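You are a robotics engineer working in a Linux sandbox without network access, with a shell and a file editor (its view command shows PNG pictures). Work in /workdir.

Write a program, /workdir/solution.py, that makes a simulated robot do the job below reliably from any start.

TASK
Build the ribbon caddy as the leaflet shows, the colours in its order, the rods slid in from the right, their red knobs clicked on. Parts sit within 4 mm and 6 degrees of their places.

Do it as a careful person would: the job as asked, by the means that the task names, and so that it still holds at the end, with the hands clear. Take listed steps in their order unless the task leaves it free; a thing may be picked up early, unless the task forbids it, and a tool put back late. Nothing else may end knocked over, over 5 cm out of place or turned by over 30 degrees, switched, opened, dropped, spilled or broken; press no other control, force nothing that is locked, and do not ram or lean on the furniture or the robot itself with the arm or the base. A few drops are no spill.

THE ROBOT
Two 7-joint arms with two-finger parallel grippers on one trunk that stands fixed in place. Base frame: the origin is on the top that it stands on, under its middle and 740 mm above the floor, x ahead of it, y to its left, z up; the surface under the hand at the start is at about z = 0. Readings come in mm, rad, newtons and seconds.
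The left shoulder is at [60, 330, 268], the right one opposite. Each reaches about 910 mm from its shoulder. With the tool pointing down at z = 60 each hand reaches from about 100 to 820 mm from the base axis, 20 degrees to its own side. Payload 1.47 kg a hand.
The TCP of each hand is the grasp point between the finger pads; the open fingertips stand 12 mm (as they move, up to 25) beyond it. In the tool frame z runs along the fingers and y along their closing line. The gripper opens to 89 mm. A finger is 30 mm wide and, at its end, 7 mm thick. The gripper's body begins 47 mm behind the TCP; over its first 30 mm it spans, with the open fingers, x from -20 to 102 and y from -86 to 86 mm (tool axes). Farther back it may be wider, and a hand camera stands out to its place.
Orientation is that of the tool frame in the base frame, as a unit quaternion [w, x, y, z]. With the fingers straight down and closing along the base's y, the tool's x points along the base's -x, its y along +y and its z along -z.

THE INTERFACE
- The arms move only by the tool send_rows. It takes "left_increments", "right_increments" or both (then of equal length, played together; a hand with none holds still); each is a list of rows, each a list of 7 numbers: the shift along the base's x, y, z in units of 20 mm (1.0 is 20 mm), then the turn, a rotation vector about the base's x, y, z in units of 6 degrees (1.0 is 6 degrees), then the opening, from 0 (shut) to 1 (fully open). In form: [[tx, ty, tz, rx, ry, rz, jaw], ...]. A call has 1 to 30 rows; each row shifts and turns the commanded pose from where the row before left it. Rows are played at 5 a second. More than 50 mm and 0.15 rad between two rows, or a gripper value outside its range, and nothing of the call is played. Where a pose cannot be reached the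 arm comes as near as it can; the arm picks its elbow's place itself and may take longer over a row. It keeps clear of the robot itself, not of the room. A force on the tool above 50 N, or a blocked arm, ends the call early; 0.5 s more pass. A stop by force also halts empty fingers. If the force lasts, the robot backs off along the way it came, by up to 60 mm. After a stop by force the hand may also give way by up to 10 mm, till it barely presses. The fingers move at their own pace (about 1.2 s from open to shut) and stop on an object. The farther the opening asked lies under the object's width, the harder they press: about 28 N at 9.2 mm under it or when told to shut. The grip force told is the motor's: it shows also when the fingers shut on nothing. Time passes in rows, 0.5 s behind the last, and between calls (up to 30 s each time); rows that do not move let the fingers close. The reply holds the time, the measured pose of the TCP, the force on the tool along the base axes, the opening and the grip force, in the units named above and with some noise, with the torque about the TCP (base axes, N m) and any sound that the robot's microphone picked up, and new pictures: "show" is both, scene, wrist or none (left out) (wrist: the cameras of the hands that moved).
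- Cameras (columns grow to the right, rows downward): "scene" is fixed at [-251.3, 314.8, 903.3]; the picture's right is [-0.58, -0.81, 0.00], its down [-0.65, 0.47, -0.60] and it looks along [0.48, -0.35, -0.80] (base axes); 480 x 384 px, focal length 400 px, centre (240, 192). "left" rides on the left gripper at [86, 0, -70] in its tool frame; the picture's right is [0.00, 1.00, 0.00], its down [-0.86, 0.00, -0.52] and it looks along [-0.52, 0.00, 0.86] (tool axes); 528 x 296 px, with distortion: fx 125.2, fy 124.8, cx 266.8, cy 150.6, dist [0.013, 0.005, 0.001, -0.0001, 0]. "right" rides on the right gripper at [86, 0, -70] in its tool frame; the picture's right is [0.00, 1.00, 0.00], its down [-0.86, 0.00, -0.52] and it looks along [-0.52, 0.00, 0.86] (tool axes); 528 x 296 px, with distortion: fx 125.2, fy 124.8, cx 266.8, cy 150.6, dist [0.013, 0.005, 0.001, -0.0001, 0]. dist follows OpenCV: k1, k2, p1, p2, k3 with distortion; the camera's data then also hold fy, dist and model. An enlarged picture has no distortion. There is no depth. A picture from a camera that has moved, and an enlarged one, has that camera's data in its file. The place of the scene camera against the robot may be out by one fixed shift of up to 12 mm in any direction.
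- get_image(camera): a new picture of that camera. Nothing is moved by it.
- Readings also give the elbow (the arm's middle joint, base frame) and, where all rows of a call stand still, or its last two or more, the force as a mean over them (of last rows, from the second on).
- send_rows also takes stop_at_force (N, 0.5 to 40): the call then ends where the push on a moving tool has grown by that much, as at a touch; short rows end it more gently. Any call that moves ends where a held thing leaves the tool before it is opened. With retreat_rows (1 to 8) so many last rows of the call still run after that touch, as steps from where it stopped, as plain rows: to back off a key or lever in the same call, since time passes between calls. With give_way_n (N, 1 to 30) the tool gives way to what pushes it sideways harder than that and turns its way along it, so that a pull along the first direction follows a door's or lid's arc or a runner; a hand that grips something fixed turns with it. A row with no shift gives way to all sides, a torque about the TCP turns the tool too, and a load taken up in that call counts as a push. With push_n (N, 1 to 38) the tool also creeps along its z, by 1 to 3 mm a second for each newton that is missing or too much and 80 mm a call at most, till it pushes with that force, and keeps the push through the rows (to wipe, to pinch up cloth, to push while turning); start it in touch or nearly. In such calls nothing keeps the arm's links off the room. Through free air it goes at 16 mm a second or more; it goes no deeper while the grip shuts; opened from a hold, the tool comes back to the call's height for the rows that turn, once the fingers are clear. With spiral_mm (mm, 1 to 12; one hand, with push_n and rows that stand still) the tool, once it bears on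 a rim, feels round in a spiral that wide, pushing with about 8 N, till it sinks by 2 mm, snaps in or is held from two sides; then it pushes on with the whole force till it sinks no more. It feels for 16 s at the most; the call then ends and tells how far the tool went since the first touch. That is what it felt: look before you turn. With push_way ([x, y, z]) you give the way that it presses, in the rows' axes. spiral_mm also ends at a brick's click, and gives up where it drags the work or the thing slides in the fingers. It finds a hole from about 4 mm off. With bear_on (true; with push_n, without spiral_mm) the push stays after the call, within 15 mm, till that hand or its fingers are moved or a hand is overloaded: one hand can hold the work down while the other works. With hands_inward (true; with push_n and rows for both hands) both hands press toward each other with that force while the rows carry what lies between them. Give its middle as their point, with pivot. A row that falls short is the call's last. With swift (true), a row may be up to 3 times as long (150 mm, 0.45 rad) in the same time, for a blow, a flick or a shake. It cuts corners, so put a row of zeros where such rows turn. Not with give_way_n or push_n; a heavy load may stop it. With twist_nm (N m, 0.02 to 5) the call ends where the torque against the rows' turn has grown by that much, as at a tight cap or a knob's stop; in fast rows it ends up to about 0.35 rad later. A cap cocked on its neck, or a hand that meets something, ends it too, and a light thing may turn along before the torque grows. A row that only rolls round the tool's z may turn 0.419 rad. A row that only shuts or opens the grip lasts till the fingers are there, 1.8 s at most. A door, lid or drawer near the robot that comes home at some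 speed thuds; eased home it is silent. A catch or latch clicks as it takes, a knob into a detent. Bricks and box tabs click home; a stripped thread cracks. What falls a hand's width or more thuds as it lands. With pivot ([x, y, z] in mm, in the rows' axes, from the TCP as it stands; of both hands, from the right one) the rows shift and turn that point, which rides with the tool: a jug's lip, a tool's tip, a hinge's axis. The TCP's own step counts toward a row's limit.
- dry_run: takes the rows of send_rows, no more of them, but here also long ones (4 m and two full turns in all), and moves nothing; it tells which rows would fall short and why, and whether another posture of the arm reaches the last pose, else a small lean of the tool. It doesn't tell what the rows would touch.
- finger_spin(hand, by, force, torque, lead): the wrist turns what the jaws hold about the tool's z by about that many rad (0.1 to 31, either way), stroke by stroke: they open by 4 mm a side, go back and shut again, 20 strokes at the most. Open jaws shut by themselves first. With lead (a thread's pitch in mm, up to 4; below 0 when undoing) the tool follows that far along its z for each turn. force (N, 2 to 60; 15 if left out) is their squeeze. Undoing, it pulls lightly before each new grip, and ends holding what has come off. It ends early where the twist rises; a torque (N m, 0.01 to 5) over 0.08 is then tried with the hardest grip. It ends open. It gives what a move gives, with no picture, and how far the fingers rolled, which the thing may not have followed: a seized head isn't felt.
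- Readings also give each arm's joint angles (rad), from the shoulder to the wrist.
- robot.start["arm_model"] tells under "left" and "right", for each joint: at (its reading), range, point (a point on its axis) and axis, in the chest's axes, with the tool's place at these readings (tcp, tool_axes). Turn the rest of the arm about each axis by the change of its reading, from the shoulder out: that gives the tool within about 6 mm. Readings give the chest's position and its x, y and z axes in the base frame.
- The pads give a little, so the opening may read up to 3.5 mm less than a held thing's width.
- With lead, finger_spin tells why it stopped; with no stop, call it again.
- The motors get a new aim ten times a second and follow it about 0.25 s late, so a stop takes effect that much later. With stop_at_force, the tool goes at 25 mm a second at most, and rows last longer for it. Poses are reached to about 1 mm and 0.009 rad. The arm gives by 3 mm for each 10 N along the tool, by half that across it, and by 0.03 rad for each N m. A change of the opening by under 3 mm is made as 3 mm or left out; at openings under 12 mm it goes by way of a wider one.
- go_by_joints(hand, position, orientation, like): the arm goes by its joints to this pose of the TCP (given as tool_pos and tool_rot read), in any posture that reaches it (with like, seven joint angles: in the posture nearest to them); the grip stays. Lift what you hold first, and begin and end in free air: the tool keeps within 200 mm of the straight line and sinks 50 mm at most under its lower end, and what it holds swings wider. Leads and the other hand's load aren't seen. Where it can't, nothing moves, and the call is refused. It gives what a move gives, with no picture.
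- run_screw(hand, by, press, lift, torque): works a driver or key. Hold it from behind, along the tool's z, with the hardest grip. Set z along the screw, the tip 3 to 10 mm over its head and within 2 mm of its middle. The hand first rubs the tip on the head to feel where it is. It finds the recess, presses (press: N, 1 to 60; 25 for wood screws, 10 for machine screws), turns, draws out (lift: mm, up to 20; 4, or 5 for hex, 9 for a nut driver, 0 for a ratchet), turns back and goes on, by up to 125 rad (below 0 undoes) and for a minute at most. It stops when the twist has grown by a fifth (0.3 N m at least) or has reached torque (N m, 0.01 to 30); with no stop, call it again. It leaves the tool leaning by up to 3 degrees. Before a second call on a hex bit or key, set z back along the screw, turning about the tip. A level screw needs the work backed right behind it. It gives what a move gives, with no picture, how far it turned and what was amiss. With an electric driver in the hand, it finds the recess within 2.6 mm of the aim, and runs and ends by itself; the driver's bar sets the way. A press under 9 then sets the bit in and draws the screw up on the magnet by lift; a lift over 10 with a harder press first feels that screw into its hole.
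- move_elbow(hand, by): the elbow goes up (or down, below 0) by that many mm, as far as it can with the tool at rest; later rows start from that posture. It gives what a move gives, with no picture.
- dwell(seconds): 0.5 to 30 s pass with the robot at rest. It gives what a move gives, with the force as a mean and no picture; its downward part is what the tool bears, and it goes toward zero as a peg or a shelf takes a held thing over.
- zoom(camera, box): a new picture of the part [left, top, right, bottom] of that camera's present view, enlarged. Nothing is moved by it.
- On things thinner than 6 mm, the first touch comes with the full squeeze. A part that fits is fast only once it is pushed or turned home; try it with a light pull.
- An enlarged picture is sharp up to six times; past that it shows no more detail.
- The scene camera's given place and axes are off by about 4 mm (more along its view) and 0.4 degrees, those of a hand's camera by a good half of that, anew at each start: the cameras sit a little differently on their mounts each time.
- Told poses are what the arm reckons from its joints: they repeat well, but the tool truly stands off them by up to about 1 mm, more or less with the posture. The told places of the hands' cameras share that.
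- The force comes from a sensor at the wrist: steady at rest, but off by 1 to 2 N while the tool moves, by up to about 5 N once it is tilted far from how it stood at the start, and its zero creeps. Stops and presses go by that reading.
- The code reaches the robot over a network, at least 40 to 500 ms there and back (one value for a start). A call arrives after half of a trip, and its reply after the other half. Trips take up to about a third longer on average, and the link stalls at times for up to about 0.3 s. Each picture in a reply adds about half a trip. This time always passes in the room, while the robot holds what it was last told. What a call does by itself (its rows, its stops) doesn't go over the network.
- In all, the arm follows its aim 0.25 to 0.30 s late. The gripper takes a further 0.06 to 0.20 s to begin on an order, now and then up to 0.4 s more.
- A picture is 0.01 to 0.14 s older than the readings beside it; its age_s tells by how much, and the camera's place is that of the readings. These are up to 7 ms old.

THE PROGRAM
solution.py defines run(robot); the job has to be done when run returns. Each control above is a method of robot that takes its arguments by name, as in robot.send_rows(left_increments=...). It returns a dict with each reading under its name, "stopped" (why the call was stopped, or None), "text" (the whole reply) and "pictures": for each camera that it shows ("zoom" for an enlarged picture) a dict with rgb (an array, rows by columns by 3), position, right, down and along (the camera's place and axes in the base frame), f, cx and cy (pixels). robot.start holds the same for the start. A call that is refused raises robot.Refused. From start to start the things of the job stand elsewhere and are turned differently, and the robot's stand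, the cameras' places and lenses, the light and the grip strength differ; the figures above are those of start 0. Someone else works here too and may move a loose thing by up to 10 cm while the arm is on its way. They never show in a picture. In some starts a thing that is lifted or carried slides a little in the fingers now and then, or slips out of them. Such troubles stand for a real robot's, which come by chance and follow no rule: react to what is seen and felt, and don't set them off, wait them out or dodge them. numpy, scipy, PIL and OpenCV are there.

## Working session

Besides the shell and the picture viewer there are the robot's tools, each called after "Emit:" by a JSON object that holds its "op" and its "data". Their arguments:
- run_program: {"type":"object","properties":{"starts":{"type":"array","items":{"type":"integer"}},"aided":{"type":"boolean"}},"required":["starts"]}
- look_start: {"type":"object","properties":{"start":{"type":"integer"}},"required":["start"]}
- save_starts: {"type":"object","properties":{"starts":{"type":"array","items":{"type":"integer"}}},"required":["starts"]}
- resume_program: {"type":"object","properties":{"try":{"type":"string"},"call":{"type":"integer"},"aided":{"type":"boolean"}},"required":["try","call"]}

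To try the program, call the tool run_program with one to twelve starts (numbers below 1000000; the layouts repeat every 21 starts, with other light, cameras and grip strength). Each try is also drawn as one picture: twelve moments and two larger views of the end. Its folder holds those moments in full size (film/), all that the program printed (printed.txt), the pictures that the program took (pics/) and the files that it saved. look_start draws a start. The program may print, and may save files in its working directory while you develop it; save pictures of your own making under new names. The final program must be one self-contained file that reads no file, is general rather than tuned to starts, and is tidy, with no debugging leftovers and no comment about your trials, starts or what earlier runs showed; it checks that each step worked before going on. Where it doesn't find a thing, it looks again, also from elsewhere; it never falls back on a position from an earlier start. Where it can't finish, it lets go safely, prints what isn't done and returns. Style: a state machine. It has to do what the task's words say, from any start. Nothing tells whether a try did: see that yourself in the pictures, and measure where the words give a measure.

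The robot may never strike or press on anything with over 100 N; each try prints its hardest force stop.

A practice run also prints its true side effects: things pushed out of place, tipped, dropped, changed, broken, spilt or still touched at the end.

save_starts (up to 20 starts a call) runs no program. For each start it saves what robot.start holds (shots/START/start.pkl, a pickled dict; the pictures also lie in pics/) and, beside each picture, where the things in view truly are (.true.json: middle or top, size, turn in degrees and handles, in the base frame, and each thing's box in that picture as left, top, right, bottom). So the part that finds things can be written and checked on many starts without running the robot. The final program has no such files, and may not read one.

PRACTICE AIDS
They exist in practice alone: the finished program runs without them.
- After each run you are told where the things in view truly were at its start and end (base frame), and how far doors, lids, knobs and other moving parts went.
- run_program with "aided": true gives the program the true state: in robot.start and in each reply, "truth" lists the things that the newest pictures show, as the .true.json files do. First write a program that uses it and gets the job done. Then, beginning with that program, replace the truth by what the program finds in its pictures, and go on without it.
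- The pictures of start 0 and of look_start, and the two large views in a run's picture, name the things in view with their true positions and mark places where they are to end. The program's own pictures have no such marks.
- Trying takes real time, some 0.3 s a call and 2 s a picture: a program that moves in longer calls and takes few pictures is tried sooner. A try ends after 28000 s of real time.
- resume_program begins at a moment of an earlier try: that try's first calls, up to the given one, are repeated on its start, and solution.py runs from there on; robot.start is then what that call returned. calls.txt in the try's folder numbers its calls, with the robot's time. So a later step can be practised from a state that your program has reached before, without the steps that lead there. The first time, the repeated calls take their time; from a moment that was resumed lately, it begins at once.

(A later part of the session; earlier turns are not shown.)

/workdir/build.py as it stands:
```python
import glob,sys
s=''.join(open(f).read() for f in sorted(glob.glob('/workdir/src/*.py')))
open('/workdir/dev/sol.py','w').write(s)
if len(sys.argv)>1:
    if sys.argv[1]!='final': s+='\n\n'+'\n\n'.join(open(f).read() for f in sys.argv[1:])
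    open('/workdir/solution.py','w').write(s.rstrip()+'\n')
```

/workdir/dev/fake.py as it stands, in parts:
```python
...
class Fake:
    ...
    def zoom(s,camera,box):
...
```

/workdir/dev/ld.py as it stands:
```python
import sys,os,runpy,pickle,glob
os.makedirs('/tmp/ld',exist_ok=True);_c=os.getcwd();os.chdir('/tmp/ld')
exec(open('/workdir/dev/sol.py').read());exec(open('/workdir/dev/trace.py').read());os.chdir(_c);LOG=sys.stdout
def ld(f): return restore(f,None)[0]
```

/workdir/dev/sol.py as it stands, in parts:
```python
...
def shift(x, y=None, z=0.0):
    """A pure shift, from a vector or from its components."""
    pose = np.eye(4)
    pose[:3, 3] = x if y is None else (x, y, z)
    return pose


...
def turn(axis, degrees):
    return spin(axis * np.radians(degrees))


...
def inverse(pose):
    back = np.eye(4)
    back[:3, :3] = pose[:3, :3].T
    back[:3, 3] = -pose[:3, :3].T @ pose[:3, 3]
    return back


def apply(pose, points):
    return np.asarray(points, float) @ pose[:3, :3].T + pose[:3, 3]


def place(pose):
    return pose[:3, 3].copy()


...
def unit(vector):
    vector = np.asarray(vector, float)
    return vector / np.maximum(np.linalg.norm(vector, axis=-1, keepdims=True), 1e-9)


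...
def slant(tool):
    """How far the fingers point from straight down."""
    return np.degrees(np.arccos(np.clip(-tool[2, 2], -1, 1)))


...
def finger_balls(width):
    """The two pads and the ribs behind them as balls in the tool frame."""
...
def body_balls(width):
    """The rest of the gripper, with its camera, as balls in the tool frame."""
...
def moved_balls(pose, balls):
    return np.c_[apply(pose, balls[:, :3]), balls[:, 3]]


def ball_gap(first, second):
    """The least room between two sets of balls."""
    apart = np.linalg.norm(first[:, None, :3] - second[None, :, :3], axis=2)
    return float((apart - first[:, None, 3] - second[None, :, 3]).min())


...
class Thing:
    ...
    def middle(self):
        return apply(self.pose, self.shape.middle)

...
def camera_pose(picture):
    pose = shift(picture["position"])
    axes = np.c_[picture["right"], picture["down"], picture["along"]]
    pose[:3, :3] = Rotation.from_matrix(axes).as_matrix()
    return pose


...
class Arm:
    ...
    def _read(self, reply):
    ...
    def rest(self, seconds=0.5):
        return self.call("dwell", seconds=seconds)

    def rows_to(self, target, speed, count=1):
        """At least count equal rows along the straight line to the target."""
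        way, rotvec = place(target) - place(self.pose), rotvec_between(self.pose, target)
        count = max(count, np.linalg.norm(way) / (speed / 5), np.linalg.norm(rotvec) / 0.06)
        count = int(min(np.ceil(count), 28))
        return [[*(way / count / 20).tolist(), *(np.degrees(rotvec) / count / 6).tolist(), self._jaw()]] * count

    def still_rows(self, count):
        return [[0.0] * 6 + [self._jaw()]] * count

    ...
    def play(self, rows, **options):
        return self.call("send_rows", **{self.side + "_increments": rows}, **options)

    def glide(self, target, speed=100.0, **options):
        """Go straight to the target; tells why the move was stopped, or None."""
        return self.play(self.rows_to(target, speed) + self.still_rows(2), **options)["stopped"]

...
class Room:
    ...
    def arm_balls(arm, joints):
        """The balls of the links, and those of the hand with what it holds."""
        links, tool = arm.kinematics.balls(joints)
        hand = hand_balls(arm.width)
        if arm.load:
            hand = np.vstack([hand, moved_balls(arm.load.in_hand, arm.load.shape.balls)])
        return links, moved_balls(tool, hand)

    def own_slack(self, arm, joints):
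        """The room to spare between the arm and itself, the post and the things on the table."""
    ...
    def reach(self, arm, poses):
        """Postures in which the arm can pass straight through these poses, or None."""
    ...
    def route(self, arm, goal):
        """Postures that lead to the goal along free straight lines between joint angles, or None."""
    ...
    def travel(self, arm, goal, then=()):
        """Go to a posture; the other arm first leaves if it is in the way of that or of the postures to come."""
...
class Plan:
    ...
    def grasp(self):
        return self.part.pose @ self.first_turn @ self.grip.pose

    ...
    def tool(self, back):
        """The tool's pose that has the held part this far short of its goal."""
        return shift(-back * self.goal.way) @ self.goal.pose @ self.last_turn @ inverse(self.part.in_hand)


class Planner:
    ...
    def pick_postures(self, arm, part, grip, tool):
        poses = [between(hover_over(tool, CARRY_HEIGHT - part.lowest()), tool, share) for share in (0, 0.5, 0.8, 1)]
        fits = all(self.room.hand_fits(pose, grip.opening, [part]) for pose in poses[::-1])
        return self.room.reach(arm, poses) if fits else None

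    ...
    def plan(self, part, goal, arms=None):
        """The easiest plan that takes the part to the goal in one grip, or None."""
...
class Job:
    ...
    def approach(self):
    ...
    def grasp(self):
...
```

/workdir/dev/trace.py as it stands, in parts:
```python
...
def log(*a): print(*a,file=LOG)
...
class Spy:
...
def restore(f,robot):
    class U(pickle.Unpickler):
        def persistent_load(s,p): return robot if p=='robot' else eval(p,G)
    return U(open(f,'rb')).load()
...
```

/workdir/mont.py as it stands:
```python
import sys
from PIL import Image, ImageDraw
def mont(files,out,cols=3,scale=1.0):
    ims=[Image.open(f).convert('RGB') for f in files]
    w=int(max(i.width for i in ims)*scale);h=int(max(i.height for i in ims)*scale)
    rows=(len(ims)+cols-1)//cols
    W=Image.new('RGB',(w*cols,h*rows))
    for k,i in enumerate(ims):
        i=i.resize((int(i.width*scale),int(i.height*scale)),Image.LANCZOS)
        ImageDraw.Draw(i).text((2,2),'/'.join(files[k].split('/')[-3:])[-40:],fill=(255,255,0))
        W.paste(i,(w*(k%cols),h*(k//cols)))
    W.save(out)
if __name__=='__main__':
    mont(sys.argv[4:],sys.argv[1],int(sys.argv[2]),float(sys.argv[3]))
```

```bash
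cd /workdir; for s in 0 1 6 8; do echo == $s; grep -vE "find|cpu|confirm" runs/014_start$s/log.txt | tail -14 | grep -vE "^\[" | cut -c1-220; done; for s in 2 4 9 17; do echo == $s; grep -A14 "PLAN end" runs/014_start$s/log.txt | grep -E "measure|5 N" | cut -c1-200; done
```

```text
== 0
   truth end panel [ 0.86 -0.05 -2.21] 0.0 0
  PLAN end panel [ 255. -434.   42.] -> right panel [ 305. -239.   15.] right grip 2 slant 15/15 [-0.49 -0.34  0.    2.86  0.    0.88  0.  ] [ 0.3  -0.22  0.    2.73  0.09  0.88  0.23]
   feel right 8 N short -0.4 off [ 0.04  0.16  0.45  0.29 -0.02 -0.44] F [-0.3  0.1  0.6] w 28.1
   measure base 0.84 [ 0.06 -0.02 -1.68 -0.05  0.22  0.02] part 0.72 fill 0.96 [ 0.31 -0.22 -5.89  0.3  -0.29  0.46] rel [109.62  -0.13  33.19] d [12, 13]
   feel right 5 N short 13.7 off [ -3.98  -0.15 -13.11  -0.11  -0.13  -0.11] F [ 1.4 -0.1 -1.1] w 12.1
  !! LOWER the end panel stopped 11 mm short
END 148 269.1 missing ['right panel', 'blue reel', 'purple reel', 'pink reel', 'white reel', 'black reel', 'red reel', 'orange reel', 'yellow reel', 'green reel', 'teal reel', 'back rod', 'front rod', 'back knob', 'front
== 1
  PLAN end panel [ 192. -197.   40.] -> left panel [304. 128.  11.] right grip 1 slant 15/15 [ 1.18 -0.38  0.    2.94  2.72 -0.41 -2.09] [ 1.    0.47  0.    1.87  0.27  0.97 -2.31]
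   feel right 8 N short 0.4 off [ 0.44  0.58 -0.35 -0.    0.04  0.03] F [-0.4  0.4  0.3] w 27.6
   REFUSED go_by_joints it found no way there; nothing moved [ 1.06 -0.02 -0.02  2.11  1.11  0.52 -2.28]
   measure base 1.00 [-0.24  0.16 -0.13 -0.03  0.11 -0.02] part 0.99 fill 1.00 [ 0.66  0.9   0.12  0.17  0.03 -0.14] rel [-109.74   -1.35   36.92] d [6, 7]
   feel right 5 N short 14.0 off [  3.75  -0.53 -13.5   -0.37  -0.19  -0.35] F [-0.3  1.2 -0.3] w 12.0
  !! LOWER the end panel stopped 11 mm short
END 129 266.2 missing ['left panel', 'right panel', 'blue reel', 'purple reel', 'pink reel', 'white reel', 'black reel', 'red reel', 'orange reel', 'yellow reel', 'green reel', 'teal reel', 'back rod', 'front rod', 'back
== 6
   truth end panel [ 0.38 -1.43 -0.13] -3.0 0
  PLAN end panel [ 271. -330.   41.] -> right panel [ 168. -163.   12.] right grip 2 slant 15/15 [ 0.34 -0.29  0.    2.86  2.71 -0.39  1.05] [ 1.51 -0.16  0.    2.79  2.63 -0.57  2.  ]
   feel right 8 N short -0.0 off [-0.09 -0.03  0.06  0.1   0.19 -0.17] F [ 0.1  0.4 -0.3] w 27.6
   measure base 0.99 [ 0.4   1.65 -0.53 -0.19  0.04 -0.13] part 0.92 fill 0.93 [ 0.25 -0.21 -0.61 -0.16  0.28  0.11] rel [108.51  -1.72  35.72] d [9, 10]
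   feel right 5 N short 13.9 off [ -3.59   0.43 -13.44  -0.05  -0.08  -0.33] F [-0.6 -0.3 -0.1] w 11.9
  !! LOWER the end panel stopped 11 mm short
END 137 232.4 missing ['right panel', 'blue reel', 'purple reel', 'pink reel', 'white reel', 'black reel', 'red reel', 'orange reel', 'yellow reel', 'green reel', 'teal reel', 'back rod', 'front rod', 'back knob', 'front
== 8
  PLAN end panel [ 221. -107.   40.] -> left panel [244. 193.  12.] right grip 0 slant 0/0 [ 0.95 -0.34  0.    2.92  0.    0.56  0.89] [ 1.23  0.48  0.    1.88 -0.    0.79  1.38]
   feel right 8 N short -0.2 off [ 0.1   0.34  0.24 -0.    0.11  0.16] F [-0.2  0.   0.2] w 27.7
   measure base 1.00 [ 0.26 -0.36 -0.19  0.05  0.02 -0.05] part 0.90 fill 0.89 [ 0.64 -0.28  1.16  0.2   0.19 -0.23] rel [-107.7     0.13   37.23] d [3, 4]
   feel right 5 N short 14.8 off [ -0.4   -0.43 -14.83  -0.17  -0.05  -0.08] F [-0.4 -0.2 -0.7] w 12.2
  !! LOWER the end panel stopped 12 mm short
END 102 184.6 missing ['left panel', 'right panel', 'blue reel', 'purple reel', 'pink reel', 'white reel', 'black reel', 'red reel', 'orange reel', 'yellow reel', 'green reel', 'teal reel', 'back rod', 'front rod', 'back
== 2
   measure base 1.00 [ 0.18 -0.57 -0.21  0.07 -0.11  0.03] part 0.88 fill 0.91 [ 0.19  0.04  1.24 -0.04 -0.11  0.11] rel [-109.21    1.28   37.16] d [6, 7]
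   feel left 5 N short 0.6 off [-0.84 -0.22 -0.47 -0.08  0.13  0.06] F [ 1.  -1.6  0.5] w 12.0
   measure base 0.97 [-0.22 -0.04 -0.03  0.13 -0.14  0.06] part 1.00 fill 1.00 [-0.83  1.09  2.36  0.51  0.23 -0.12] rel [-109.57    1.29   14.66] d [8, 9]
   measure base 0.99 [ 0.06  0.73  0.27 -0.29  0.28 -0.05] part 1.00 fill 0.99 [-0.1   0.36  0.9   0.19  0.28  0.01] rel [109.61   0.14  37.21] d [12, 13]
   feel right 5 N short 4.2 off [-0.32  0.34 -4.2   0.27  0.27  0.21] F [-0.4  0.   0.6] w 12.0
   measure base 0.96 [-0.15  0.09 -0.03  0.03  0.02  0.03] part 1.00 fill 1.00 [-0.36  0.62  2.66  1.29  0.33 -0.24] rel [108.78   0.48  14.73] d [14, 15]
== 4
   measure base 0.99 [-0.1  -0.44 -0.22  0.08  0.01  0.14] part 0.99 fill 1.00 [-0.34  0.5   0.59  0.03 -0.27 -0.21] rel [-109.36    1.26   37.57] d [6, 7]
   feel right 5 N short 4.3 off [-0.75 -0.01 -4.22  0.15 -0.15 -0.2 ] F [ 0.3 -0.6  0.8] w 12.0
   measure base 0.98 [-0.17 -1.16 -0.54  0.14 -0.21 -0.03] part 1.00 fill 1.00 [-0.03  0.12  0.66  0.14 -0.09 -0.01] rel [-108.82    1.27   13.59] d [8, 9]
   measure base 0.96 [-0.17  1.84  0.8  -0.2   0.19 -0.12] part 1.00 fill 1.00 [-0.4   0.09  0.12  0.28 -0.52  0.25] rel [109.09  -1.63  35.32] d [12, 13]
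   feel right 5 N short 3.8 off [-0.56 -0.14 -3.84 -0.01 -0.05 -0.01] F [-0.3 -0.2  0.1] w 12.0
   measure base 0.98 [ 0.48 -2.61 -1.72  0.13 -0.01  0.08] part 1.00 fill 1.00 [-0.25  1.03  3.03  1.68  0.06 -0.03] rel [108.27   3.53  16.73] d [14, 15]
== 9
   measure base 0.99 [-0.04  0.06  0.2   0.05 -0.09 -0.06] part 0.98 fill 0.95 [0.33 0.25 0.93 0.27 0.05 0.2 ] rel [-108.4     0.08   36.53] d [6, 7]
   feel left 5 N short 4.6 off [ 0.   -0.01 -4.63 -0.21 -0.13  0.15] F [ 0.3  0.6 -0.2] w 11.9
   measure base 0.98 [-0.22  0.18 -0.03  0.05 -0.01 -0.03] part 1.00 fill 1.00 [ 0.01  1.    3.61  1.68  0.22 -0.13] rel [-108.77    0.78   15.65] d [8, 9]
   measure base 1.00 [-0.07 -0.45 -0.61 -0.14  0.07  0.04] part 0.99 fill 0.99 [-0.22  0.01  0.4   0.21 -0.57  0.16] rel [109.47   0.15  36.97] d [12, 13]
   feel right 5 N short 4.5 off [-0.   -0.45 -4.47 -0.44 -0.09  0.33] F [0.3 0.  0. ] w 11.9
   measure base 0.97 [ 0.26  0.47  0.06  0.02 -0.02 -0.  ] part 1.00 fill 1.00 [ 0.17  0.95  2.43  0.87 -0.26 -0.3 ] rel [108.91   0.49  14.33] d [14, 15]
== 17
   measure base 1.00 [ 0.12  0.18  0.14  0.03  0.03 -0.01] part 1.00 fill 1.00 [-0.1   0.55  0.47  0.08 -0.02  0.02] rel [-109.06    0.19   36.22] d [3, 4]
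   feel right 5 N short 4.0 off [ 0.22 -0.3  -4.02 -0.16  0.06 -0.08] F [-0.5 -0.5  0.4] w 12.0
   measure base 0.99 [ 0.14 -0.08 -0.09  0.04 -0.07  0.02] part 1.00 fill 1.00 [-0.06  0.12  1.46  0.67 -0.1   0.12] rel [-109.18    0.26   13.69] d [5, 6]
   measure base 0.99 [-0.29 -0.02 -0.06 -0.07  0.02  0.03] part 0.99 fill 1.00 [-0.55  0.28  0.36  0.26 -0.64  0.25] rel [109.46  -0.09  36.07] d [9, 10]
   feel right 5 N short 3.8 off [ 0.32  0.02 -3.77  0.07  0.1   0.22] F [-0.9 -0.8  0.3] w 12.0
   measure base 0.97 [ 0.1  -0.18 -0.1   0.06  0.   -0.06] part 1.00 fill 1.00 [ 0.01  0.74  1.87  0.92 -0.02 -0.36] rel [108.91   1.04  13.97] d [11, 12]
```

```bash
cd /workdir && for s in 4 9; do echo == $s; grep -E "truth|TEXT|REFUS" runs/014_start$s/log.txt | cut -c1-200; tail -16 runs/014_start$s/log.txt | cut -c1-220; done;  for s in 2 17; do echo == $s; grep -E "truth|TEXT|REFUS" runs/014_start$s/log.txt | cut -c1-200; tail -9 runs/014_start$s/log.txt | cut -c1-220; done
```

```text
== 4
   truth caddy base [ 0.49  0.02 -1.71] -90.0 0
   truth end panel [ 1.38 -0.37  1.43] 1.0 0
   truth end panel [2.95 0.08 1.96] 0.0 0
   truth satin ribbon reel [ 0.36 -0.46  0.04] 1.0 90
   truth satin ribbon reel [-0.47 -1.33 -0.3 ] 178.0 90
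   truth satin ribbon reel [ 0.65 -0.53 -0.1 ] 0.0 90
   truth satin ribbon reel [ 0.09  0.14 -0.28] 0.0 90
   truth satin ribbon reel [-0.56 -3.49 -0.18] 11.0 90
   truth satin ribbon reel [-0.08  0.21 -0.23] -180.0 90
   truth satin ribbon reel [-1.02 -1.11 -0.28] 0.0 90
   truth satin ribbon reel [ 0.08 -0.89 -0.07] -180.0 90
   REFUSED go_by_joints it found no way there; nothing moved [ 1.05 -0.5  -0.16  2.31  0.94  0.67  1.37]
   truth satin ribbon reel [-0.11 -0.78 -0.24] -180.0 90
   REFUSED go_by_joints it found no way there; nothing moved [ 0.49 -0.13  0.02  2.36 -1.83 -0.32  0.85]
   truth satin ribbon reel [-0.14 -1.06 -0.45] -174.0 90
   truth satin ribbon reel [-0.14 -1.06 -0.45] -174.0 90
[416 822s] CHOOSE
  PLAN rod [ 410. -345.   17.] -> back rod [ 285. -258.   53.] right grip 1 slant 0/0 [-0.4   0.1   0.    2.61  0.    0.43 -1.9 ] [-0.13 -0.58  0.5   3.05  0.44  0.66 -1.64]
[416 822s] APPROACH
   confirm rod 0.90 fill 0.98 [-0.26 -0.23  0.05 -0.    0.   -0.14] d 76
   confirm rod 0.91 fill 0.97 [-0.26  0.16  0.1   0.   -0.    0.01] d 77
[423 836s] GRASP
   feel right 8 N short 0.6 off [-0.62 -0.53 -0.61 -0.08  0.08  0.  ] F [0.4 0.  0.5] w 37.5
[427 847s] CARRY
[428 849s] ALIGN
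   measure base 0.98 [-0.04 -0.65  0.18  0.01  0.02  0.  ] part 0.92 fill 0.77 [ 0.19 -1.14  2.22 -0.02 -0.37 -0.42] rel [377.13  39.38  55.09] d [78, 79, 80]
[440 868s] SLIDE_ROD
   feel right 6 N short 161.5 off [-161.52   -0.7    -0.47   -0.2     0.18   -0.02] F [0.5 0.  0.3] w 23.7
  !! SLIDE_ROD the rod stopped 160 mm short
[441 873s] RECOVER
END 441 872.8 missing ['back rod', 'front rod', 'back knob', 'front knob', 'back bar', 'front bar']
== 9
   truth caddy base [ 0.66 -0.12 -3.05] -90.0 0
   truth end panel [ 0.68 -0.45 -1.05] 0.0 0
   truth end panel [ 0.15 -0.22 -0.75] 0.0 0
   truth satin ribbon reel [ 0.74  0.3  -1.48] 0.0 90
   truth satin ribbon reel [ 0.22 -1.14 -1.74] 2.0 90
   truth satin ribbon reel [ 0.36  0.93 -1.69] 0.0 90
   truth satin ribbon reel [ 0.18  0.62 -1.81] -180.0 90
   truth satin ribbon reel [ 0.49  1.55 -1.48] 149.0 90
   truth satin ribbon reel [ 0.21 -0.1  -1.81] -180.0 90
   truth satin ribbon reel [ 0.11  0.52 -2.03] 180.0 90
   truth satin ribbon reel [ 0.43  0.71 -1.73] -180.0 90
   REFUSED go_by_joints it found no way there; nothing moved [ 1.07 -0.02  0.01  2.36  1.07  0.07 -0.61]
   truth satin ribbon reel [ 0.01 -1.67 -1.39] 0.0 90
   truth satin ribbon reel [ 0.49 -0.21 -1.65] 0.0 90
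   truth satin ribbon reel [ 0.49 -0.21 -1.65] 0.0 90
[418 776s] CHOOSE
  PLAN rod [ 422. -394.   17.] -> back rod [ 314. -231.   54.] right grip 0 slant 0/0 [-0.49  0.21  0.    2.46 -0.    0.48  1.06] [ 0.31 -0.38  0.    2.95 -0.    0.57  1.88]
[418 776s] APPROACH
   confirm rod 0.90 fill 0.86 [-1.68  0.4   0.11  0.    0.   -0.04] d 76
   confirm rod 0.93 fill 0.88 [-0.37  0.15  0.23  0.   -0.    0.12] d 77
[423 785s] GRASP
   feel right 8 N short -0.3 off [ 0.7  -0.47  0.25 -0.    0.    0.28] F [-0.1 -0.3  0.3] w 38.3
[427 795s] CARRY
[431 805s] ALIGN
   measure base 0.80 [ 0.53 -0.86 -0.89  0.01  0.01  0.01] part 0.92 fill 0.71 [ 2.79  1.1   4.18 -0.02 -0.64  0.21] rel [379.1   41.76  58.46] d [78, 79, 80]
[443 824s] SLIDE_ROD
   feel right 6 N short 151.9 off [151.87  -1.04  -2.    -0.09  -0.08   0.24] F [ 0.   0.1 -0.1] w 23.8
  !! SLIDE_ROD the rod stopped 150 mm short
[444 829s] RECOVER
END 444 829.4 missing ['back rod', 'front rod', 'back knob', 'front knob', 'back bar', 'front bar']
== 2
   truth caddy base [-0.71  0.08 -3.31] -90.0 0
   truth end panel [ 0.37 -0.16 -0.59] 0.0 0
   truth end panel [-1.24 -0.01 -1.23] 0.0 0
   truth satin ribbon reel [-0.9  -0.45 -1.78] 0.0 90
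   truth satin ribbon reel [-0.97  0.22 -2.04] 167.0 90
   truth satin ribbon reel [-0.69 -0.56 -1.81] 0.0 90
   truth satin ribbon reel [-0.85 -0.43 -1.85] 0.0 90
   TEXT 244 send_rows  ["left hand out of reach, approached as far as the arm can: row 2 (row 2: the arm would meet the robot's body; short by 3.0 mm and 0.0 rad)"]
   TEXT 245 send_rows  ["left hand out of reach, approached as far as the arm can: row 1 (row 1: the arm would meet the robot's body; short by 10.0 mm and 0.0 rad)"]
[238 395s] CHOOSE
  PLAN black reel [199. 382.  31.] -> black reel [300.  93.  53.] left grip 0 slant 0/0 [ 0.24 -0.17 -0.5   2.86  2.95 -0.44 -1.6 ] [ 0.78 -0.11  0.    2.72  0.    0.53 -0.79]
[238 395s] APPROACH
   confirm black reel 0.73 fill 0.89 [ 1.04 -4.42  0.71  0.    0.   -1.01] d 40
   TEXT 244 send_rows  ["left hand out of reach, approached as far as the arm can: row 2 (row 2: the arm would meet the robot's body; short by 3.0 mm and 0.0 rad)"]
   TEXT 245 send_rows  ["left hand out of reach, approached as far as the arm can: row 1 (row 1: the arm would meet the robot's body; short by 10.0 mm and 0.0 rad)"]
  !! APPROACH the left hand did not get there: out of reach
[245 406s] RECOVER
END 245 405.9 missing ['black reel', 'red reel', 'orange reel', 'yellow reel', 'green reel', 'teal reel', 'back rod', 'front rod', 'back knob', 'front knob', 'back bar', 'front bar']
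== 17
   truth end panel [-0.11  0.31  0.21] -4.0 0
   truth end panel [ 0.92 -0.54  0.26] -5.0 0
   truth satin ribbon reel [-0.35 -0.83 -0.32] -5.0 90
   truth satin ribbon reel [ 0.3   0.67 -0.21] -166.0 90
   REFUSED go_by_joints it found no way there; nothing moved [ 0.97  0.03  0.    2.29  1.15  0.11 -0.74]
   truth satin ribbon reel [ 0.86 -0.15 -0.47] -180.0 90
   truth satin ribbon reel [-0.2   0.23 -0.3 ] 1.0 90
   truth satin ribbon reel [ 0.27 -0.43 -0.28] -5.0 90
   truth satin ribbon reel [ 0.35  0.54 -0.31] -178.0 90
   truth satin ribbon reel [ 0.04  0.23 -0.25] -4.0 90
   truth satin ribbon reel [ 0.15  0.16 -0.23] 176.0 90
   TEXT 351 send_rows  ["left hand out of reach, approached as far as the arm can: row 9 (row 9: the arm would meet the robot's body; short by 4.0 mm and 0.0 rad)"]
[343 556s] APPROACH
   confirm green reel 0.81 fill 0.96 [ 0.48 -5.5   0.12 -0.    0.    2.56] d 61
   confirm green reel 0.79 fill 0.99 [-0.41 -0.08  0.3  -0.    0.    0.  ] d 62
[350 568s] GRASP
   TEXT 351 send_rows  ["left hand out of reach, approached as far as the arm can: row 9 (row 9: the arm would meet the robot's body; short by 4.0 mm and 0.0 rad)"]
   feel left 8 N short 12.9 off [  2.63  -0.43 -12.58  -0.1    0.03  -0.26] F [0.1 0.1 0.3] w 64.3
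  !! GRASP the green reel could not be reached by the fingers
[351 570s] RECOVER
END 351 570.5 missing ['green reel', 'teal reel', 'back rod', 'front rod', 'back knob', 'front knob', 'back bar', 'front bar']
```

```bash
cd /workdir && cat > /tmp/d.py <<'EOF'
exec(open('/workdir/dev/ld.py').read())
for s in (2,17):
    job=ld(glob.glob(f'/workdir/runs/014_start{s}/s*RECOVER.pkl')[0]);a=job.plan.arm
    print(a.joints,job.plan.pick_postures[-1],place(a.pose),job.room.own_slack(a,a.joints))
    links,hand=job.room.arm_balls(a,a.joints);L=links+[moved_balls(a.pose,body_balls(a.width)),moved_balls(a.pose,finger_balls(a.width))]
    for i in range(3,9): print(i,[round(ball_gap(L[i],L[j])) for j in range(i-1)])
EOF
python3 /tmp/d.py; grep -B1 "truth satin" runs/014_start9/log.txt | grep -v "^--" | cut -c1-170 | sed -n 5,10p; python3 mont.py /tmp/m.png 3 0.62 runs/014_start0/d01{2,3}.jpg runs/014_start8/d004.jpg runs/014_start9/d0{78,79,80}.jpg runs/014_start4/d0{78,79,80}.jpg
```

```text
[ 0.45 -0.53 -0.56  2.83  2.77 -0.81 -1.3 ] [ 0.24 -0.17 -0.5   2.86  2.95 -0.44 -1.6 ] [196.  380.9 113.4] 7.538037122030943
3 [135, 137]
4 [135, 150, 28]
5 [116, 129, 107, 134]
6 [105, 124, 143, 199, 39]
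7 [23, 75, 109, 162, 13, -30]
8 [52, 131, 194, 334, 278, 175, 170]
[ 0.74 -0.07  0.04  2.82  2.82 -0.61 -0.49] [ 0.79 -0.01  0.    2.82  2.77 -0.55 -0.48] [189.6 293.3  56.5] 4.860218640790947
3 [135, 136]
4 [137, 137, 29]
5 [120, 113, 101, 136]
6 [104, 105, 121, 203, 46]
7 [20, 71, 96, 169, 28, -17]
8 [41, 162, 217, 379, 301, 181, 174]
   measure base 0.98 [ 0.11  0.22 -0.   -0.   -0.    0.03] part 0.94 fill 0.99 [-0.32  0.08  1.02 -0.08  0.07 -0.12] rel [-0.41 38.86 52.53] d [32, 33]
   truth satin ribbon reel [ 0.36  0.93 -1.69] 0.0 90
   measure base 0.98 [-0.02  0.09 -0.1   0.    0.01 -0.01] part 0.95 fill 0.99 [ 0.01  0.06  1.28  0.02  0.14 -0.15] rel [38.02 38.98 52.88] d [38, 39]
   truth satin ribbon reel [ 0.18  0.62 -1.81] -180.0 90
   measure base 0.99 [ 0.96 -0.02 -0.3   0.02  0.02 -0.03] part 0.91 fill 0.89 [ 0.3  -0.32  0.01 -0.02  0.45 -0.14] rel [75.31 38.76 51.81] d [44, 45]
   truth satin ribbon reel [ 0.49  1.55 -1.48] 149.0 90
```

View /tmp/m.png

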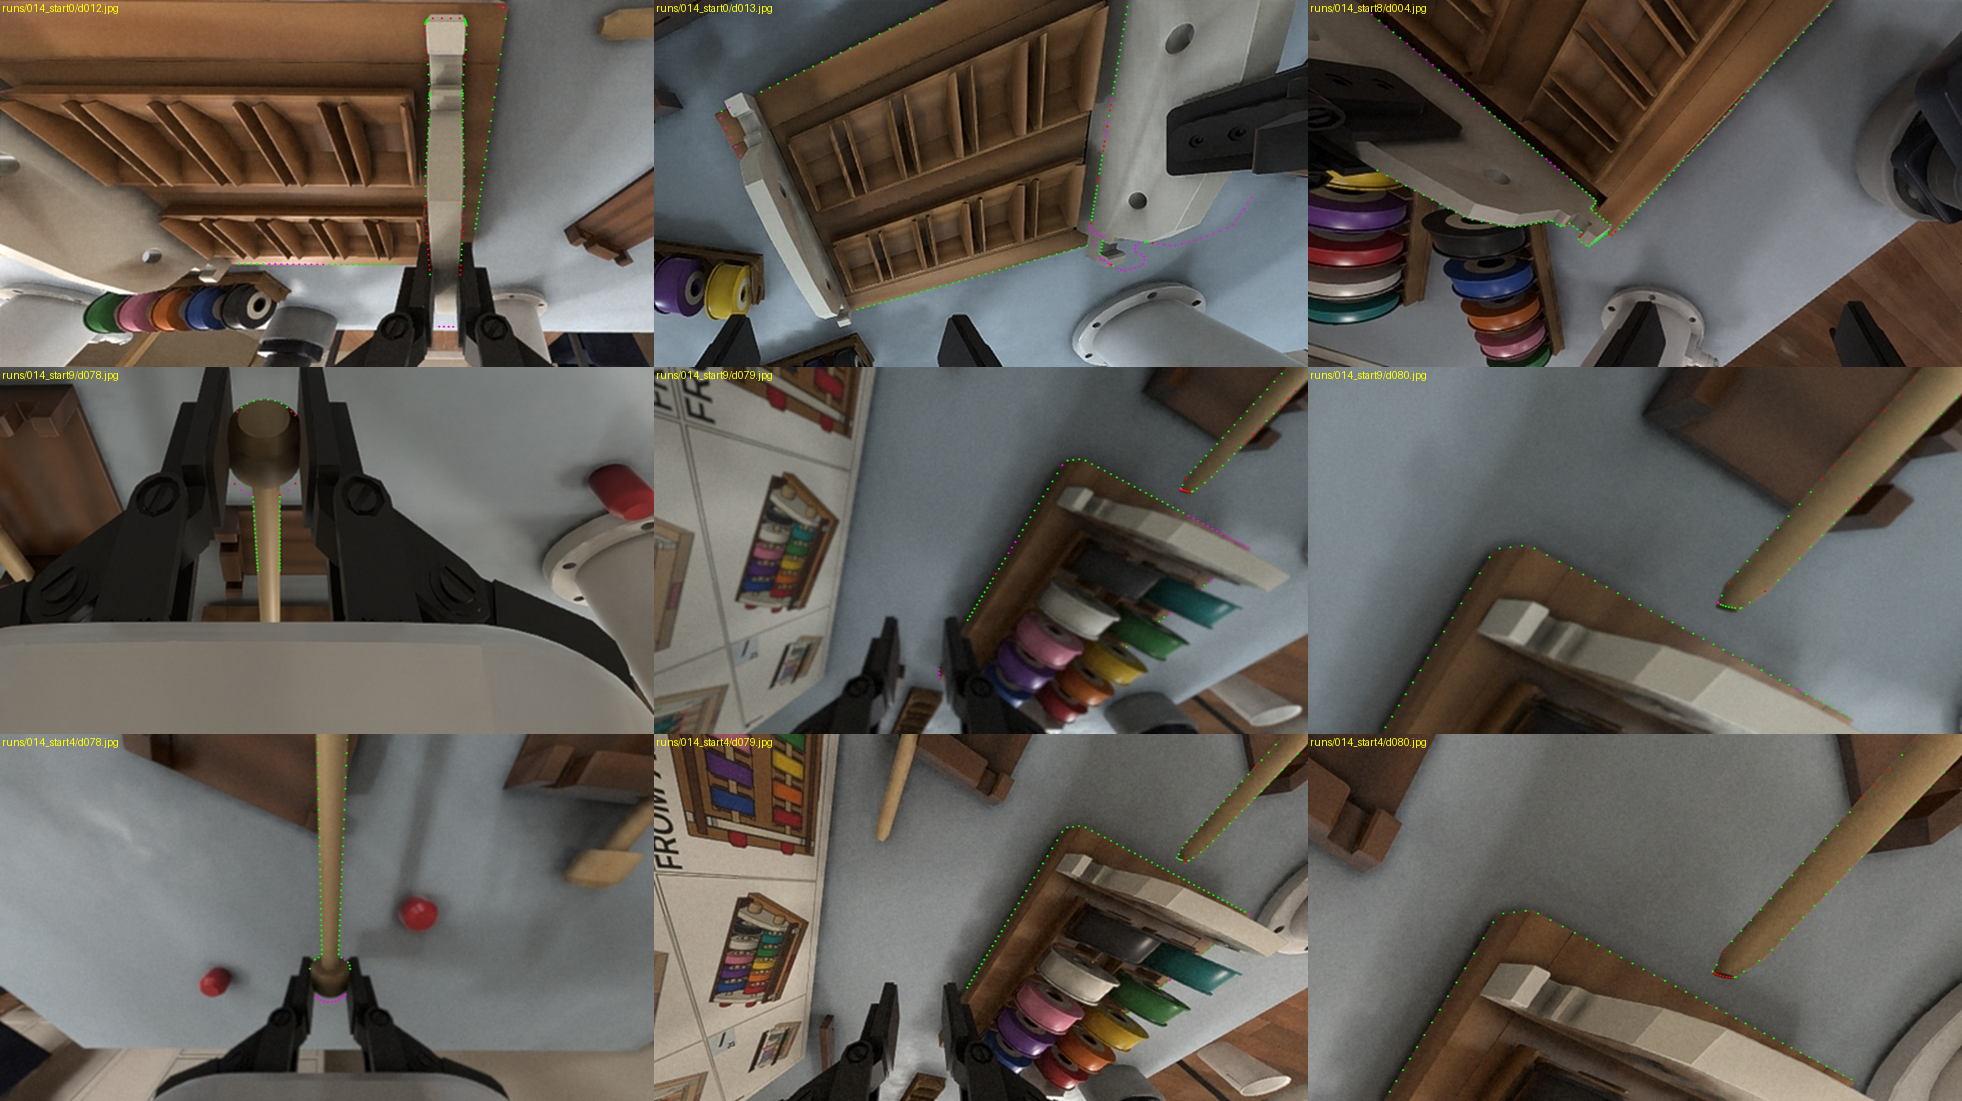

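```bash
cd /workdir && tail -4 runs/014_start4/calls.txt; wc -l runs/014_start4/calls.txt; grep -n -i refus runs/014_start4/calls.txt; ls runs/014_start4/s04*; cat > dev/x2.py <<'EOF'
def run(robot):
    robot=Spy(robot)
    job,state,CALLS[0]=restore('/workdir/runs/014_start4/s0440_SLIDE_ROD.pkl',robot)
    for a in job.room.arms: a._read(robot.start)
    plan=job.plan;arm=plan.arm;B=inverse(job.base.pose)
    for back in list(range(250,150,-5))+list(range(150,-4,-6)):
        r=arm.play(arm.rows_to(plan.tool(back),25)+arm.still_rows(2),stop_at_force=8)
        log(back,place(B@plan.part.pose)-(115,39,53),B[:3,:3]@arm.force,B[:3,:3]@arm.moment,r['stopped'])
        if r['stopped'] or back in(200,160,100,0):
            r=robot.get_image(camera='left')
            for t in r['truth']:
                if ('satin' in t['name'] or 'rod' in t['name'] or 'base' in t['name']) and apply(B,t['centre'])[1]>-10: log('    ',t['name'],apply(B,t['centre']),t['tilt'])
            if np.linalg.norm(arm.force)>12: break
EOF
python3 build.py dev/trace.py dev/x2.py
```

```text
438 864.5 s send_rows
439 866.1 s send_rows
440 867.6 s send_rows
441 872.8 s send_rows
441 runs/014_start4/calls.txt
runs/014_start4/s0404_ALIGN.pkl
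runs/014_start4/s0416_CHOOSE.pkl
runs/014_start4/s0428_ALIGN.pkl
runs/014_start4/s0440_SLIDE_ROD.pkl
runs/014_start4/s0441_RECOVER.pkl
```

Emit:
{"op": "resume_program", "data": {"try": "014_start4", "call": 440, "aided": true}}

```text
start 4: the program ran to its end; ended at 952 s after 49 calls; force stops 0; side effects: rc rod0 is still touched; picture: runs/015_start4/film.png
truly, at the start (base frame, mm): caddy base middle [252.0, -131.0, 20.0], turned 89.0 degrees; end panel middle [260.0, -377.0, 40.0], turned -20.0 degrees; slotted bar middle [421.0, 198.0, 12.0], turned -94.0 degrees; end panel middle [243.0, -422.0, 40.0], turned -20.0 degrees; slotted bar middle [476.0, 133.0, 12.0], turned -82.0 degrees; satin ribbon reel middle [306.0, 204.0, 31.0], turned -180.0 degrees; satin ribbon reel middle [178.0, 140.0, 31.0], turned -179.0 degrees; satin ribbon reel middle [306.0, 116.0, 31.0], turned -180.0 degrees; satin ribbon reel middle [176.0, 228.0, 31.0], turned -179.0 degrees; satin ribbon reel middle [306.0, 292.0, 31.0], turned -180.0 degrees; satin ribbon reel middle [179.0, 96.0, 31.0], turned -179.0 degrees; satin ribbon reel middle [306.0, 160.0, 31.0], turned -180.0 degrees; satin ribbon reel middle [177.0, 184.0, 31.0], turned -179.0 degrees; satin ribbon reel middle [306.0, 248.0, 31.0], turned -180.0 degrees; satin ribbon reel middle [180.0, 52.0, 31.0], turned -179.0 degrees; reel rod middle [411.0, -345.0, 17.0], turned 176.0 degrees
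truly, at the end (base frame, mm): caddy base middle [227.0, 1.0, 20.0], turned -82.0 degrees; end panel middle [211.0, 108.0, 46.0], turned 8.0 degrees; end panel middle [241.0, -104.0, 47.0], turned 8.0 degrees; slotted bar middle [476.0, 133.0, 12.0], turned -82.0 degrees; satin ribbon reel middle [177.0, 69.0, 51.0], turned -172.0 degrees; satin ribbon reel middle [183.0, 32.0, 51.0], turned -172.0 degrees; satin ribbon reel middle [188.0, -6.0, 51.0], turned -172.0 degrees; satin ribbon reel middle [194.0, -43.0, 51.0], turned -172.0 degrees; satin ribbon reel middle [199.0, -81.0, 51.0], turned -172.0 degrees; satin ribbon reel middle [254.0, 81.0, 51.0], turned 8.0 degrees; satin ribbon reel middle [260.0, 43.0, 51.0], turned 8.0 degrees; satin ribbon reel middle [266.0, 6.0, 51.0], turned 8.0 degrees; satin ribbon reel middle [277.0, -29.0, 56.0], turned -168.0 degrees; satin ribbon reel middle [278.0, -69.0, 52.0], turned 148.0 degrees; reel rod middle [281.0, -149.0, 52.0], turned -173.0 degrees; reel rod middle [466.0, -349.0, 17.0], turned 176.0 degrees
```

```bash
cd /workdir; cat runs/015_*/log.txt | cut -c1-170
```

```text
250 [250.49  -0.18   1.07] [0.2 0.2 0.3] [-0.03  0.01 -0.  ] None
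245 [244.7    0.58  -0.74] [0.4 0.2 0. ] [-0.04  0.04 -0.  ] None
240 [240.06  -0.32   0.04] [0.  0.4 0.8] [-0.05 -0.01 -0.03] None
235 [234.63  -0.11   0.08] [0.21 0.6  0.1 ] [-0.07 -0.03 -0.02] None
230 [230.12   0.35   0.  ] [0.1 0.2 0. ] [-0.03 -0.01 -0.01] None
225 [224.8    0.1   -0.17] [0.21 0.7  0.3 ] [-0.12 -0.01  0.02] None
220 [220.22  -0.25   0.41] [0.41 1.2  0.3 ] [-0.07 -0.04 -0.15] None
215 [214.61  -0.01  -0.57] [0.11 1.   0.8 ] [-0.1   0.08 -0.05] None
210 [210.48   0.48   0.1 ] [0.4 0.2 0.1] [-0.03 -0.03  0.01] None
205 [205.13  -0.25  -0.12] [ 0.11  0.6  -0.1 ] [-0.09 -0.06 -0.01] None
200 [200.19  -0.13  -0.15] [0.1 0.5 0.2] [-0.04 -0.11 -0.03] None
   TEXT 452 get_image  ['taken']
     caddy base [ 0.45  1.21 19.87] 0
     satin ribbon reel [-75.2   39.91  50.85] 90
     satin ribbon reel [-36.21  39.55  50.86] 90
     satin ribbon reel [ 0.8  40.21 50.87] 90
     satin ribbon reel [37.8  39.87 50.88] 90
     satin ribbon reel [76.8  39.51 50.89] 90
     reel rod [202.8   39.35  51.93] 90
195 [195.31   0.9    0.52] [3.2  0.27 0.5 ] [ 0.01  0.05 -0.05] None
190 [190.32   0.19   0.59] [4.11 1.06 0.9 ] [-0.06  0.08 -0.13] None
185 [185.2   -0.11   0.52] [5.32 1.75 0.8 ] [-0.08  0.04 -0.2 ] None
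180 [180.12   0.07   0.1 ] [5.81 1.15 0.8 ] [-0.04 -0.06 -0.16] None
175 [174.77  -0.37  -0.41] [6.21 1.34 0.8 ] [-0.02 -0.01 -0.22] None
170 [170.64  -0.12  -0.06] [5.71 0.95 0.5 ] [-0.05 -0.08 -0.09] None
165 [164.59   0.54  -0.06] [5.42 1.65 1.4 ] [-0.1  -0.02 -0.15] None
160 [159.9   -0.17   0.91] [5.71 1.55 1.1 ] [-0.06  0.03 -0.19] None
   TEXT 461 get_image  ['taken']
     caddy base [-16.57  -0.63  19.87] 0
     satin ribbon reel [-92.24  36.07  50.84] 90
     satin ribbon reel [-54.22  37.72  50.85] 90
     satin ribbon reel [-16.22  38.37  50.86] 90
     satin ribbon reel [20.79 39.03 50.88] 90
     satin ribbon reel [57.81 40.69 51.89] 89
     reel rod [162.8   39.72  51.92] 89
155 [155.49   0.15  -0.26] [6.21 1.44 1.1 ] [-0.06  0.01 -0.15] None
150 [149.4   -0.72  -0.57] [6.42 1.64 0.4 ] [-0.05 -0.02 -0.21] None
144 [143.82  -0.04  -0.31] [6.51 1.54 1.  ] [-0.06  0.04 -0.17] None
138 [138.43  -0.23   0.66] [6.51 1.54 0.6 ] [-0.03 -0.05 -0.22] None
132 [131.61   0.49  -0.5 ] [6.91 1.34 0.9 ] [-0.06 -0.02 -0.09] None
126 [126.51   0.1    0.21] [6.41 1.14 1.2 ] [ 0.02 -0.04 -0.17] None
120 [120.1   -0.01   0.1 ] [7.01 1.24 1.8 ] [-0.06  0.   -0.08] None
114 [113.32  -0.3   -0.15] [6.52 1.74 1.1 ] [-0.02 -0.08 -0.19] None
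108 [108.44   0.09   0.12] [7.22 1.73 1.  ] [-0.06 -0.05 -0.13] None
102 [101.72   0.14   0.47] [7.72 1.73 1.  ] [-0.02 -0.03 -0.18] None
96 [96.21 -0.4  -0.13] [7.52 1.93 0.9 ] [-0.05 -0.08 -0.15] None
90 [89.73 -0.18 -0.16] [7.91 1.53 2.  ] [-0.03 -0.01 -0.1 ] None
84 [83.63  0.2   0.54] [6.61 1.34 1.4 ] [-0.03 -0.07 -0.07] None
78 [78.29  0.27 -0.69] [7.01 1.44 1.2 ] [-0.04 -0.04 -0.05] None
72 [72.09 -0.11  0.08] [6.31 1.34 1.1 ] [-0.02 -0.13 -0.06] None
66 [65.7  -0.14  0.39] [7.52 1.73 1.1 ] [-0.05 -0.02 -0.08] None
60 [59.83 -0.1  -0.27] [7.01 1.04 1.3 ] [ 0.02 -0.04 -0.03] None
54 [54.03 -0.2  -0.07] [7.11 1.13 1.3 ] [-0.01 -0.04  0.  ] None
48 [48.23 -0.28 -0.27] [7.41 0.93 0.9 ] [-0.01 -0.02  0.03] None
42 [41.79  0.5  -0.3 ] [7.51 0.63 2.2 ] [-0.03  0.02  0.1 ] None
36 [36.03 -0.62  0.4 ] [7.61 1.03 1.7 ] [-0.02 -0.04  0.05] None
30 [30.44 -0.12 -0.  ] [6.7  0.54 1.3 ] [ 0.03 -0.02  0.07] None
24 [23.96 -0.11 -0.25] [7.31 1.33 1.1 ] [-0.05 -0.09  0.05] None
18 [18.18 -0.06 -0.4 ] [7.21 1.03 0.8 ] [ 0.01 -0.13  0.05] None
12 [11.5   0.05 -0.03] [7.71 0.83 1.5 ] [ 0.02 -0.    0.06] None
6 [ 6.91 -0.13  0.04] [6.31 0.84 1.1 ] [ 0.02 -0.12  0.04] None
0 [-0.7  -0.29 -0.05] [7.41 1.13 1.5 ] [-0.02 -0.09  0.09] None
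   TEXT 489 get_image  ['taken']
     satin ribbon reel [-224.47   11.29   50.81] 90
     satin ribbon reel [-186.42   16.94   50.82] 90
     satin ribbon reel [-149.37   22.59   50.83] 90
     satin ribbon reel [-114.27   33.27   55.84] 89
     satin ribbon reel [-74.26  33.9   51.85] 92
     reel rod [ 5.76 36.17 51.87] 89
```

```bash
cd /workdir && cat > dev/x3.py <<'EOF'
def run(robot):
    robot=Spy(robot)
    job,state,CALLS[0]=restore('/workdir/runs/014_start4/s0440_SLIDE_ROD.pkl',robot)
    for a in job.room.arms: a._read(robot.start)
    room=job.room;L=room.left;seat=job.seats[7];part=seat.part
    job.plan=job.planner.plan(part,seat,[L]);job.approach();job.grasp()
    sc=robot.start['pictures'].get('scene') or robot.get_image(camera='scene')['pictures']['scene']
    eye=np.array(sc['position']);best=[]
    for p in itertools.product((200,300,400),(0,100,200),(300,400,500)):
        d=unit(eye-p)
        for s in(1,-1):
          for r in range(0,360,30):
            T=shift(np.array(p,float));T[:3,0]=s*d;T[:3,1]=unit(np.cross(Z,s*d));T[:3,2]=np.cross(T[:3,0],T[:3,1])
            tool=T@turn(X,r)@inverse(part.in_hand)
            if slant(tool)<80 and (tool[:3,0]@d)<0: best.append((slant(tool)+np.linalg.norm(eye-p)/10,tool,T))
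    for _,tool,T in sorted(best,key=lambda b:b[0]):
        q=room.reach(L,[tool])
        if q and room.route(L,q[0]): break
    room.travel(L,q[0])
    C=camera_pose(sc)
    for a in (0,15,30,45,60):
        L.glide(T@turn(Z if abs((inverse(T)@tool)[2,2])>.7 else Y,a)@inverse(T)@tool);L.rest()
        l=apply(inverse(C),part.middle());px=sc['f']*l[:2]/l[2]+(sc['cx'],sc['cy'])
        r=robot.zoom(camera='scene',box=[px[0]-40,px[1]-32,px[0]+40,px[1]+32]);log(a,l,r['pictures']['zoom']['f'])
EOF
python3 build.py dev/trace.py dev/x3.py
```

```text
(no output)
```

Emit:
{"op": "resume_program", "data": {"try": "014_start4", "call": 440, "aided": true}}

```text
start 4: the program crashed; ended at 897 s after 14 calls; force stops 0; side effects: rc reel red is still touched; rc rod0 is still touched; picture: runs/016_start4/film.png
truly, at the start (base frame, mm): caddy base middle [252.0, -131.0, 20.0], turned 89.0 degrees; end panel middle [260.0, -377.0, 40.0], turned -20.0 degrees; slotted bar middle [421.0, 198.0, 12.0], turned -94.0 degrees; end panel middle [243.0, -422.0, 40.0], turned -20.0 degrees; slotted bar middle [476.0, 133.0, 12.0], turned -82.0 degrees; satin ribbon reel middle [306.0, 204.0, 31.0], turned -180.0 degrees; satin ribbon reel middle [178.0, 140.0, 31.0], turned -179.0 degrees; satin ribbon reel middle [306.0, 116.0, 31.0], turned -180.0 degrees; satin ribbon reel middle [176.0, 228.0, 31.0], turned -179.0 degrees; satin ribbon reel middle [306.0, 292.0, 31.0], turned -180.0 degrees; satin ribbon reel middle [179.0, 96.0, 31.0], turned -179.0 degrees; satin ribbon reel middle [306.0, 160.0, 31.0], turned -180.0 degrees; satin ribbon reel middle [177.0, 184.0, 31.0], turned -179.0 degrees; satin ribbon reel middle [306.0, 248.0, 31.0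], turned -180.0 degrees; satin ribbon reel middle [180.0, 52.0, 31.0], turned -179.0 degrees; reel rod middle [411.0, -345.0, 17.0], turned 176.0 degrees
truly, at the end (base frame, mm): caddy base middle [246.0, -144.0, 20.0], turned -90.0 degrees; end panel middle [244.0, -35.0, 46.0], turned 0.0 degrees; slotted bar middle [421.0, 198.0, 12.0], turned -94.0 degrees; end panel middle [247.0, -253.0, 46.0], turned 0.0 degrees; slotted bar middle [476.0, 133.0, 12.0], turned -82.0 degrees; satin ribbon reel middle [199.0, 0.0, 400.0], turned -94.0 degrees; satin ribbon reel middle [206.0, -107.0, 51.0], turned 0.0 degrees; satin ribbon reel middle [207.0, -145.0, 51.0], turned -180.0 degrees; satin ribbon reel middle [207.0, -183.0, 51.0], turned -180.0 degrees; satin ribbon reel middle [207.0, -222.0, 51.0], turned 0.0 degrees; satin ribbon reel middle [284.0, -68.0, 51.0], turned 0.0 degrees; satin ribbon reel middle [284.0, -107.0, 51.0], turned -180.0 degrees; satin ribbon reel middle [285.0, -144.0, 51.0], turned 0.0 degrees; satin ribbon reel middle [285.0, -181.0, 51.0], turned 0.0 degrees; satin ribbon reel middle [285.0, -220.0, 51.0], turned 0.0 degrees; reel rod middle [287.0, -401.0, 52.0], turned -177.0 degrees
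Traceback (most recent call last):
  File "solution.py", line 1764, in run
    r=robot.zoom(camera='scene',box=[px[0]-40,px[1]-32,px[0]+40,px[1]+32]);log(a,l,r['pictures']['zoom']['f'])
  File "solution.py", line 1648, in f
    try: r=getattr(s.r,n)(**k)
           ~~~~~~~~~~~~~~^^^^^
Refused: -9.847934121620568 is not a number from 0 to 384
```

```bash
cd /workdir; cat runs/016_*/log.txt | cut -c1-170; python3 - <<'EOF'
import cv2,glob,numpy as np
fs=sorted(glob.glob('/workdir/runs/016_start4/pics/*zoom.png'))[-5:]
ims=[cv2.resize(cv2.imread(f)[52:332,100:380],None,fx=1.4,fy=1.4,interpolation=cv2.INTER_CUBIC) for f in fs]
cv2.imwrite('/tmp/m.png',np.hstack(ims))
EOF
```

```text
   confirm red reel 0.98 fill 0.96 [-0.59  1.59 -0.08  0.   -0.   -0.09] d 1
   confirm red reel 0.84 fill 0.77 [ 0.07  0.03 -0.2  -0.    0.    0.41] d 2
   feel left 8 N short 0.1 off [ 0.32 -0.05 -0.08 -0.29  0.29 -0.  ] F [-0.3  0.5  0.2] w 64.4
   TEXT 450 get_image  ['taken']
   REFUSED zoom -9.847934121620568 is not a number from 0 to 384 None
```

View /tmp/m.png

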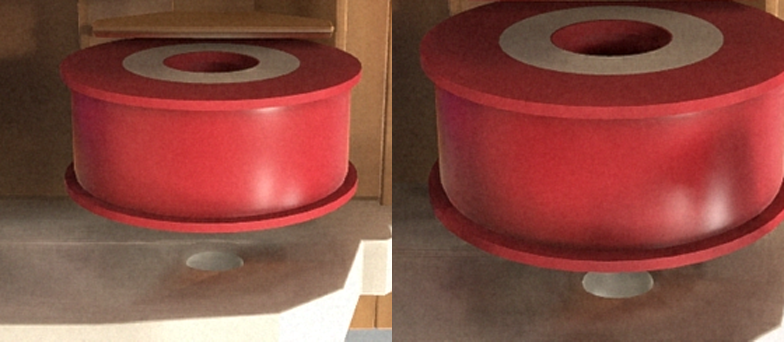

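```bash
cd /workdir && sed -i 's/itertools.product((200,300,400),(0,100,200),(300,400,500))/itertools.product((170,220),(0,60),(220,260))/' dev/x3.py && python3 build.py dev/trace.py dev/x3.py
```

```text
(no output)
```

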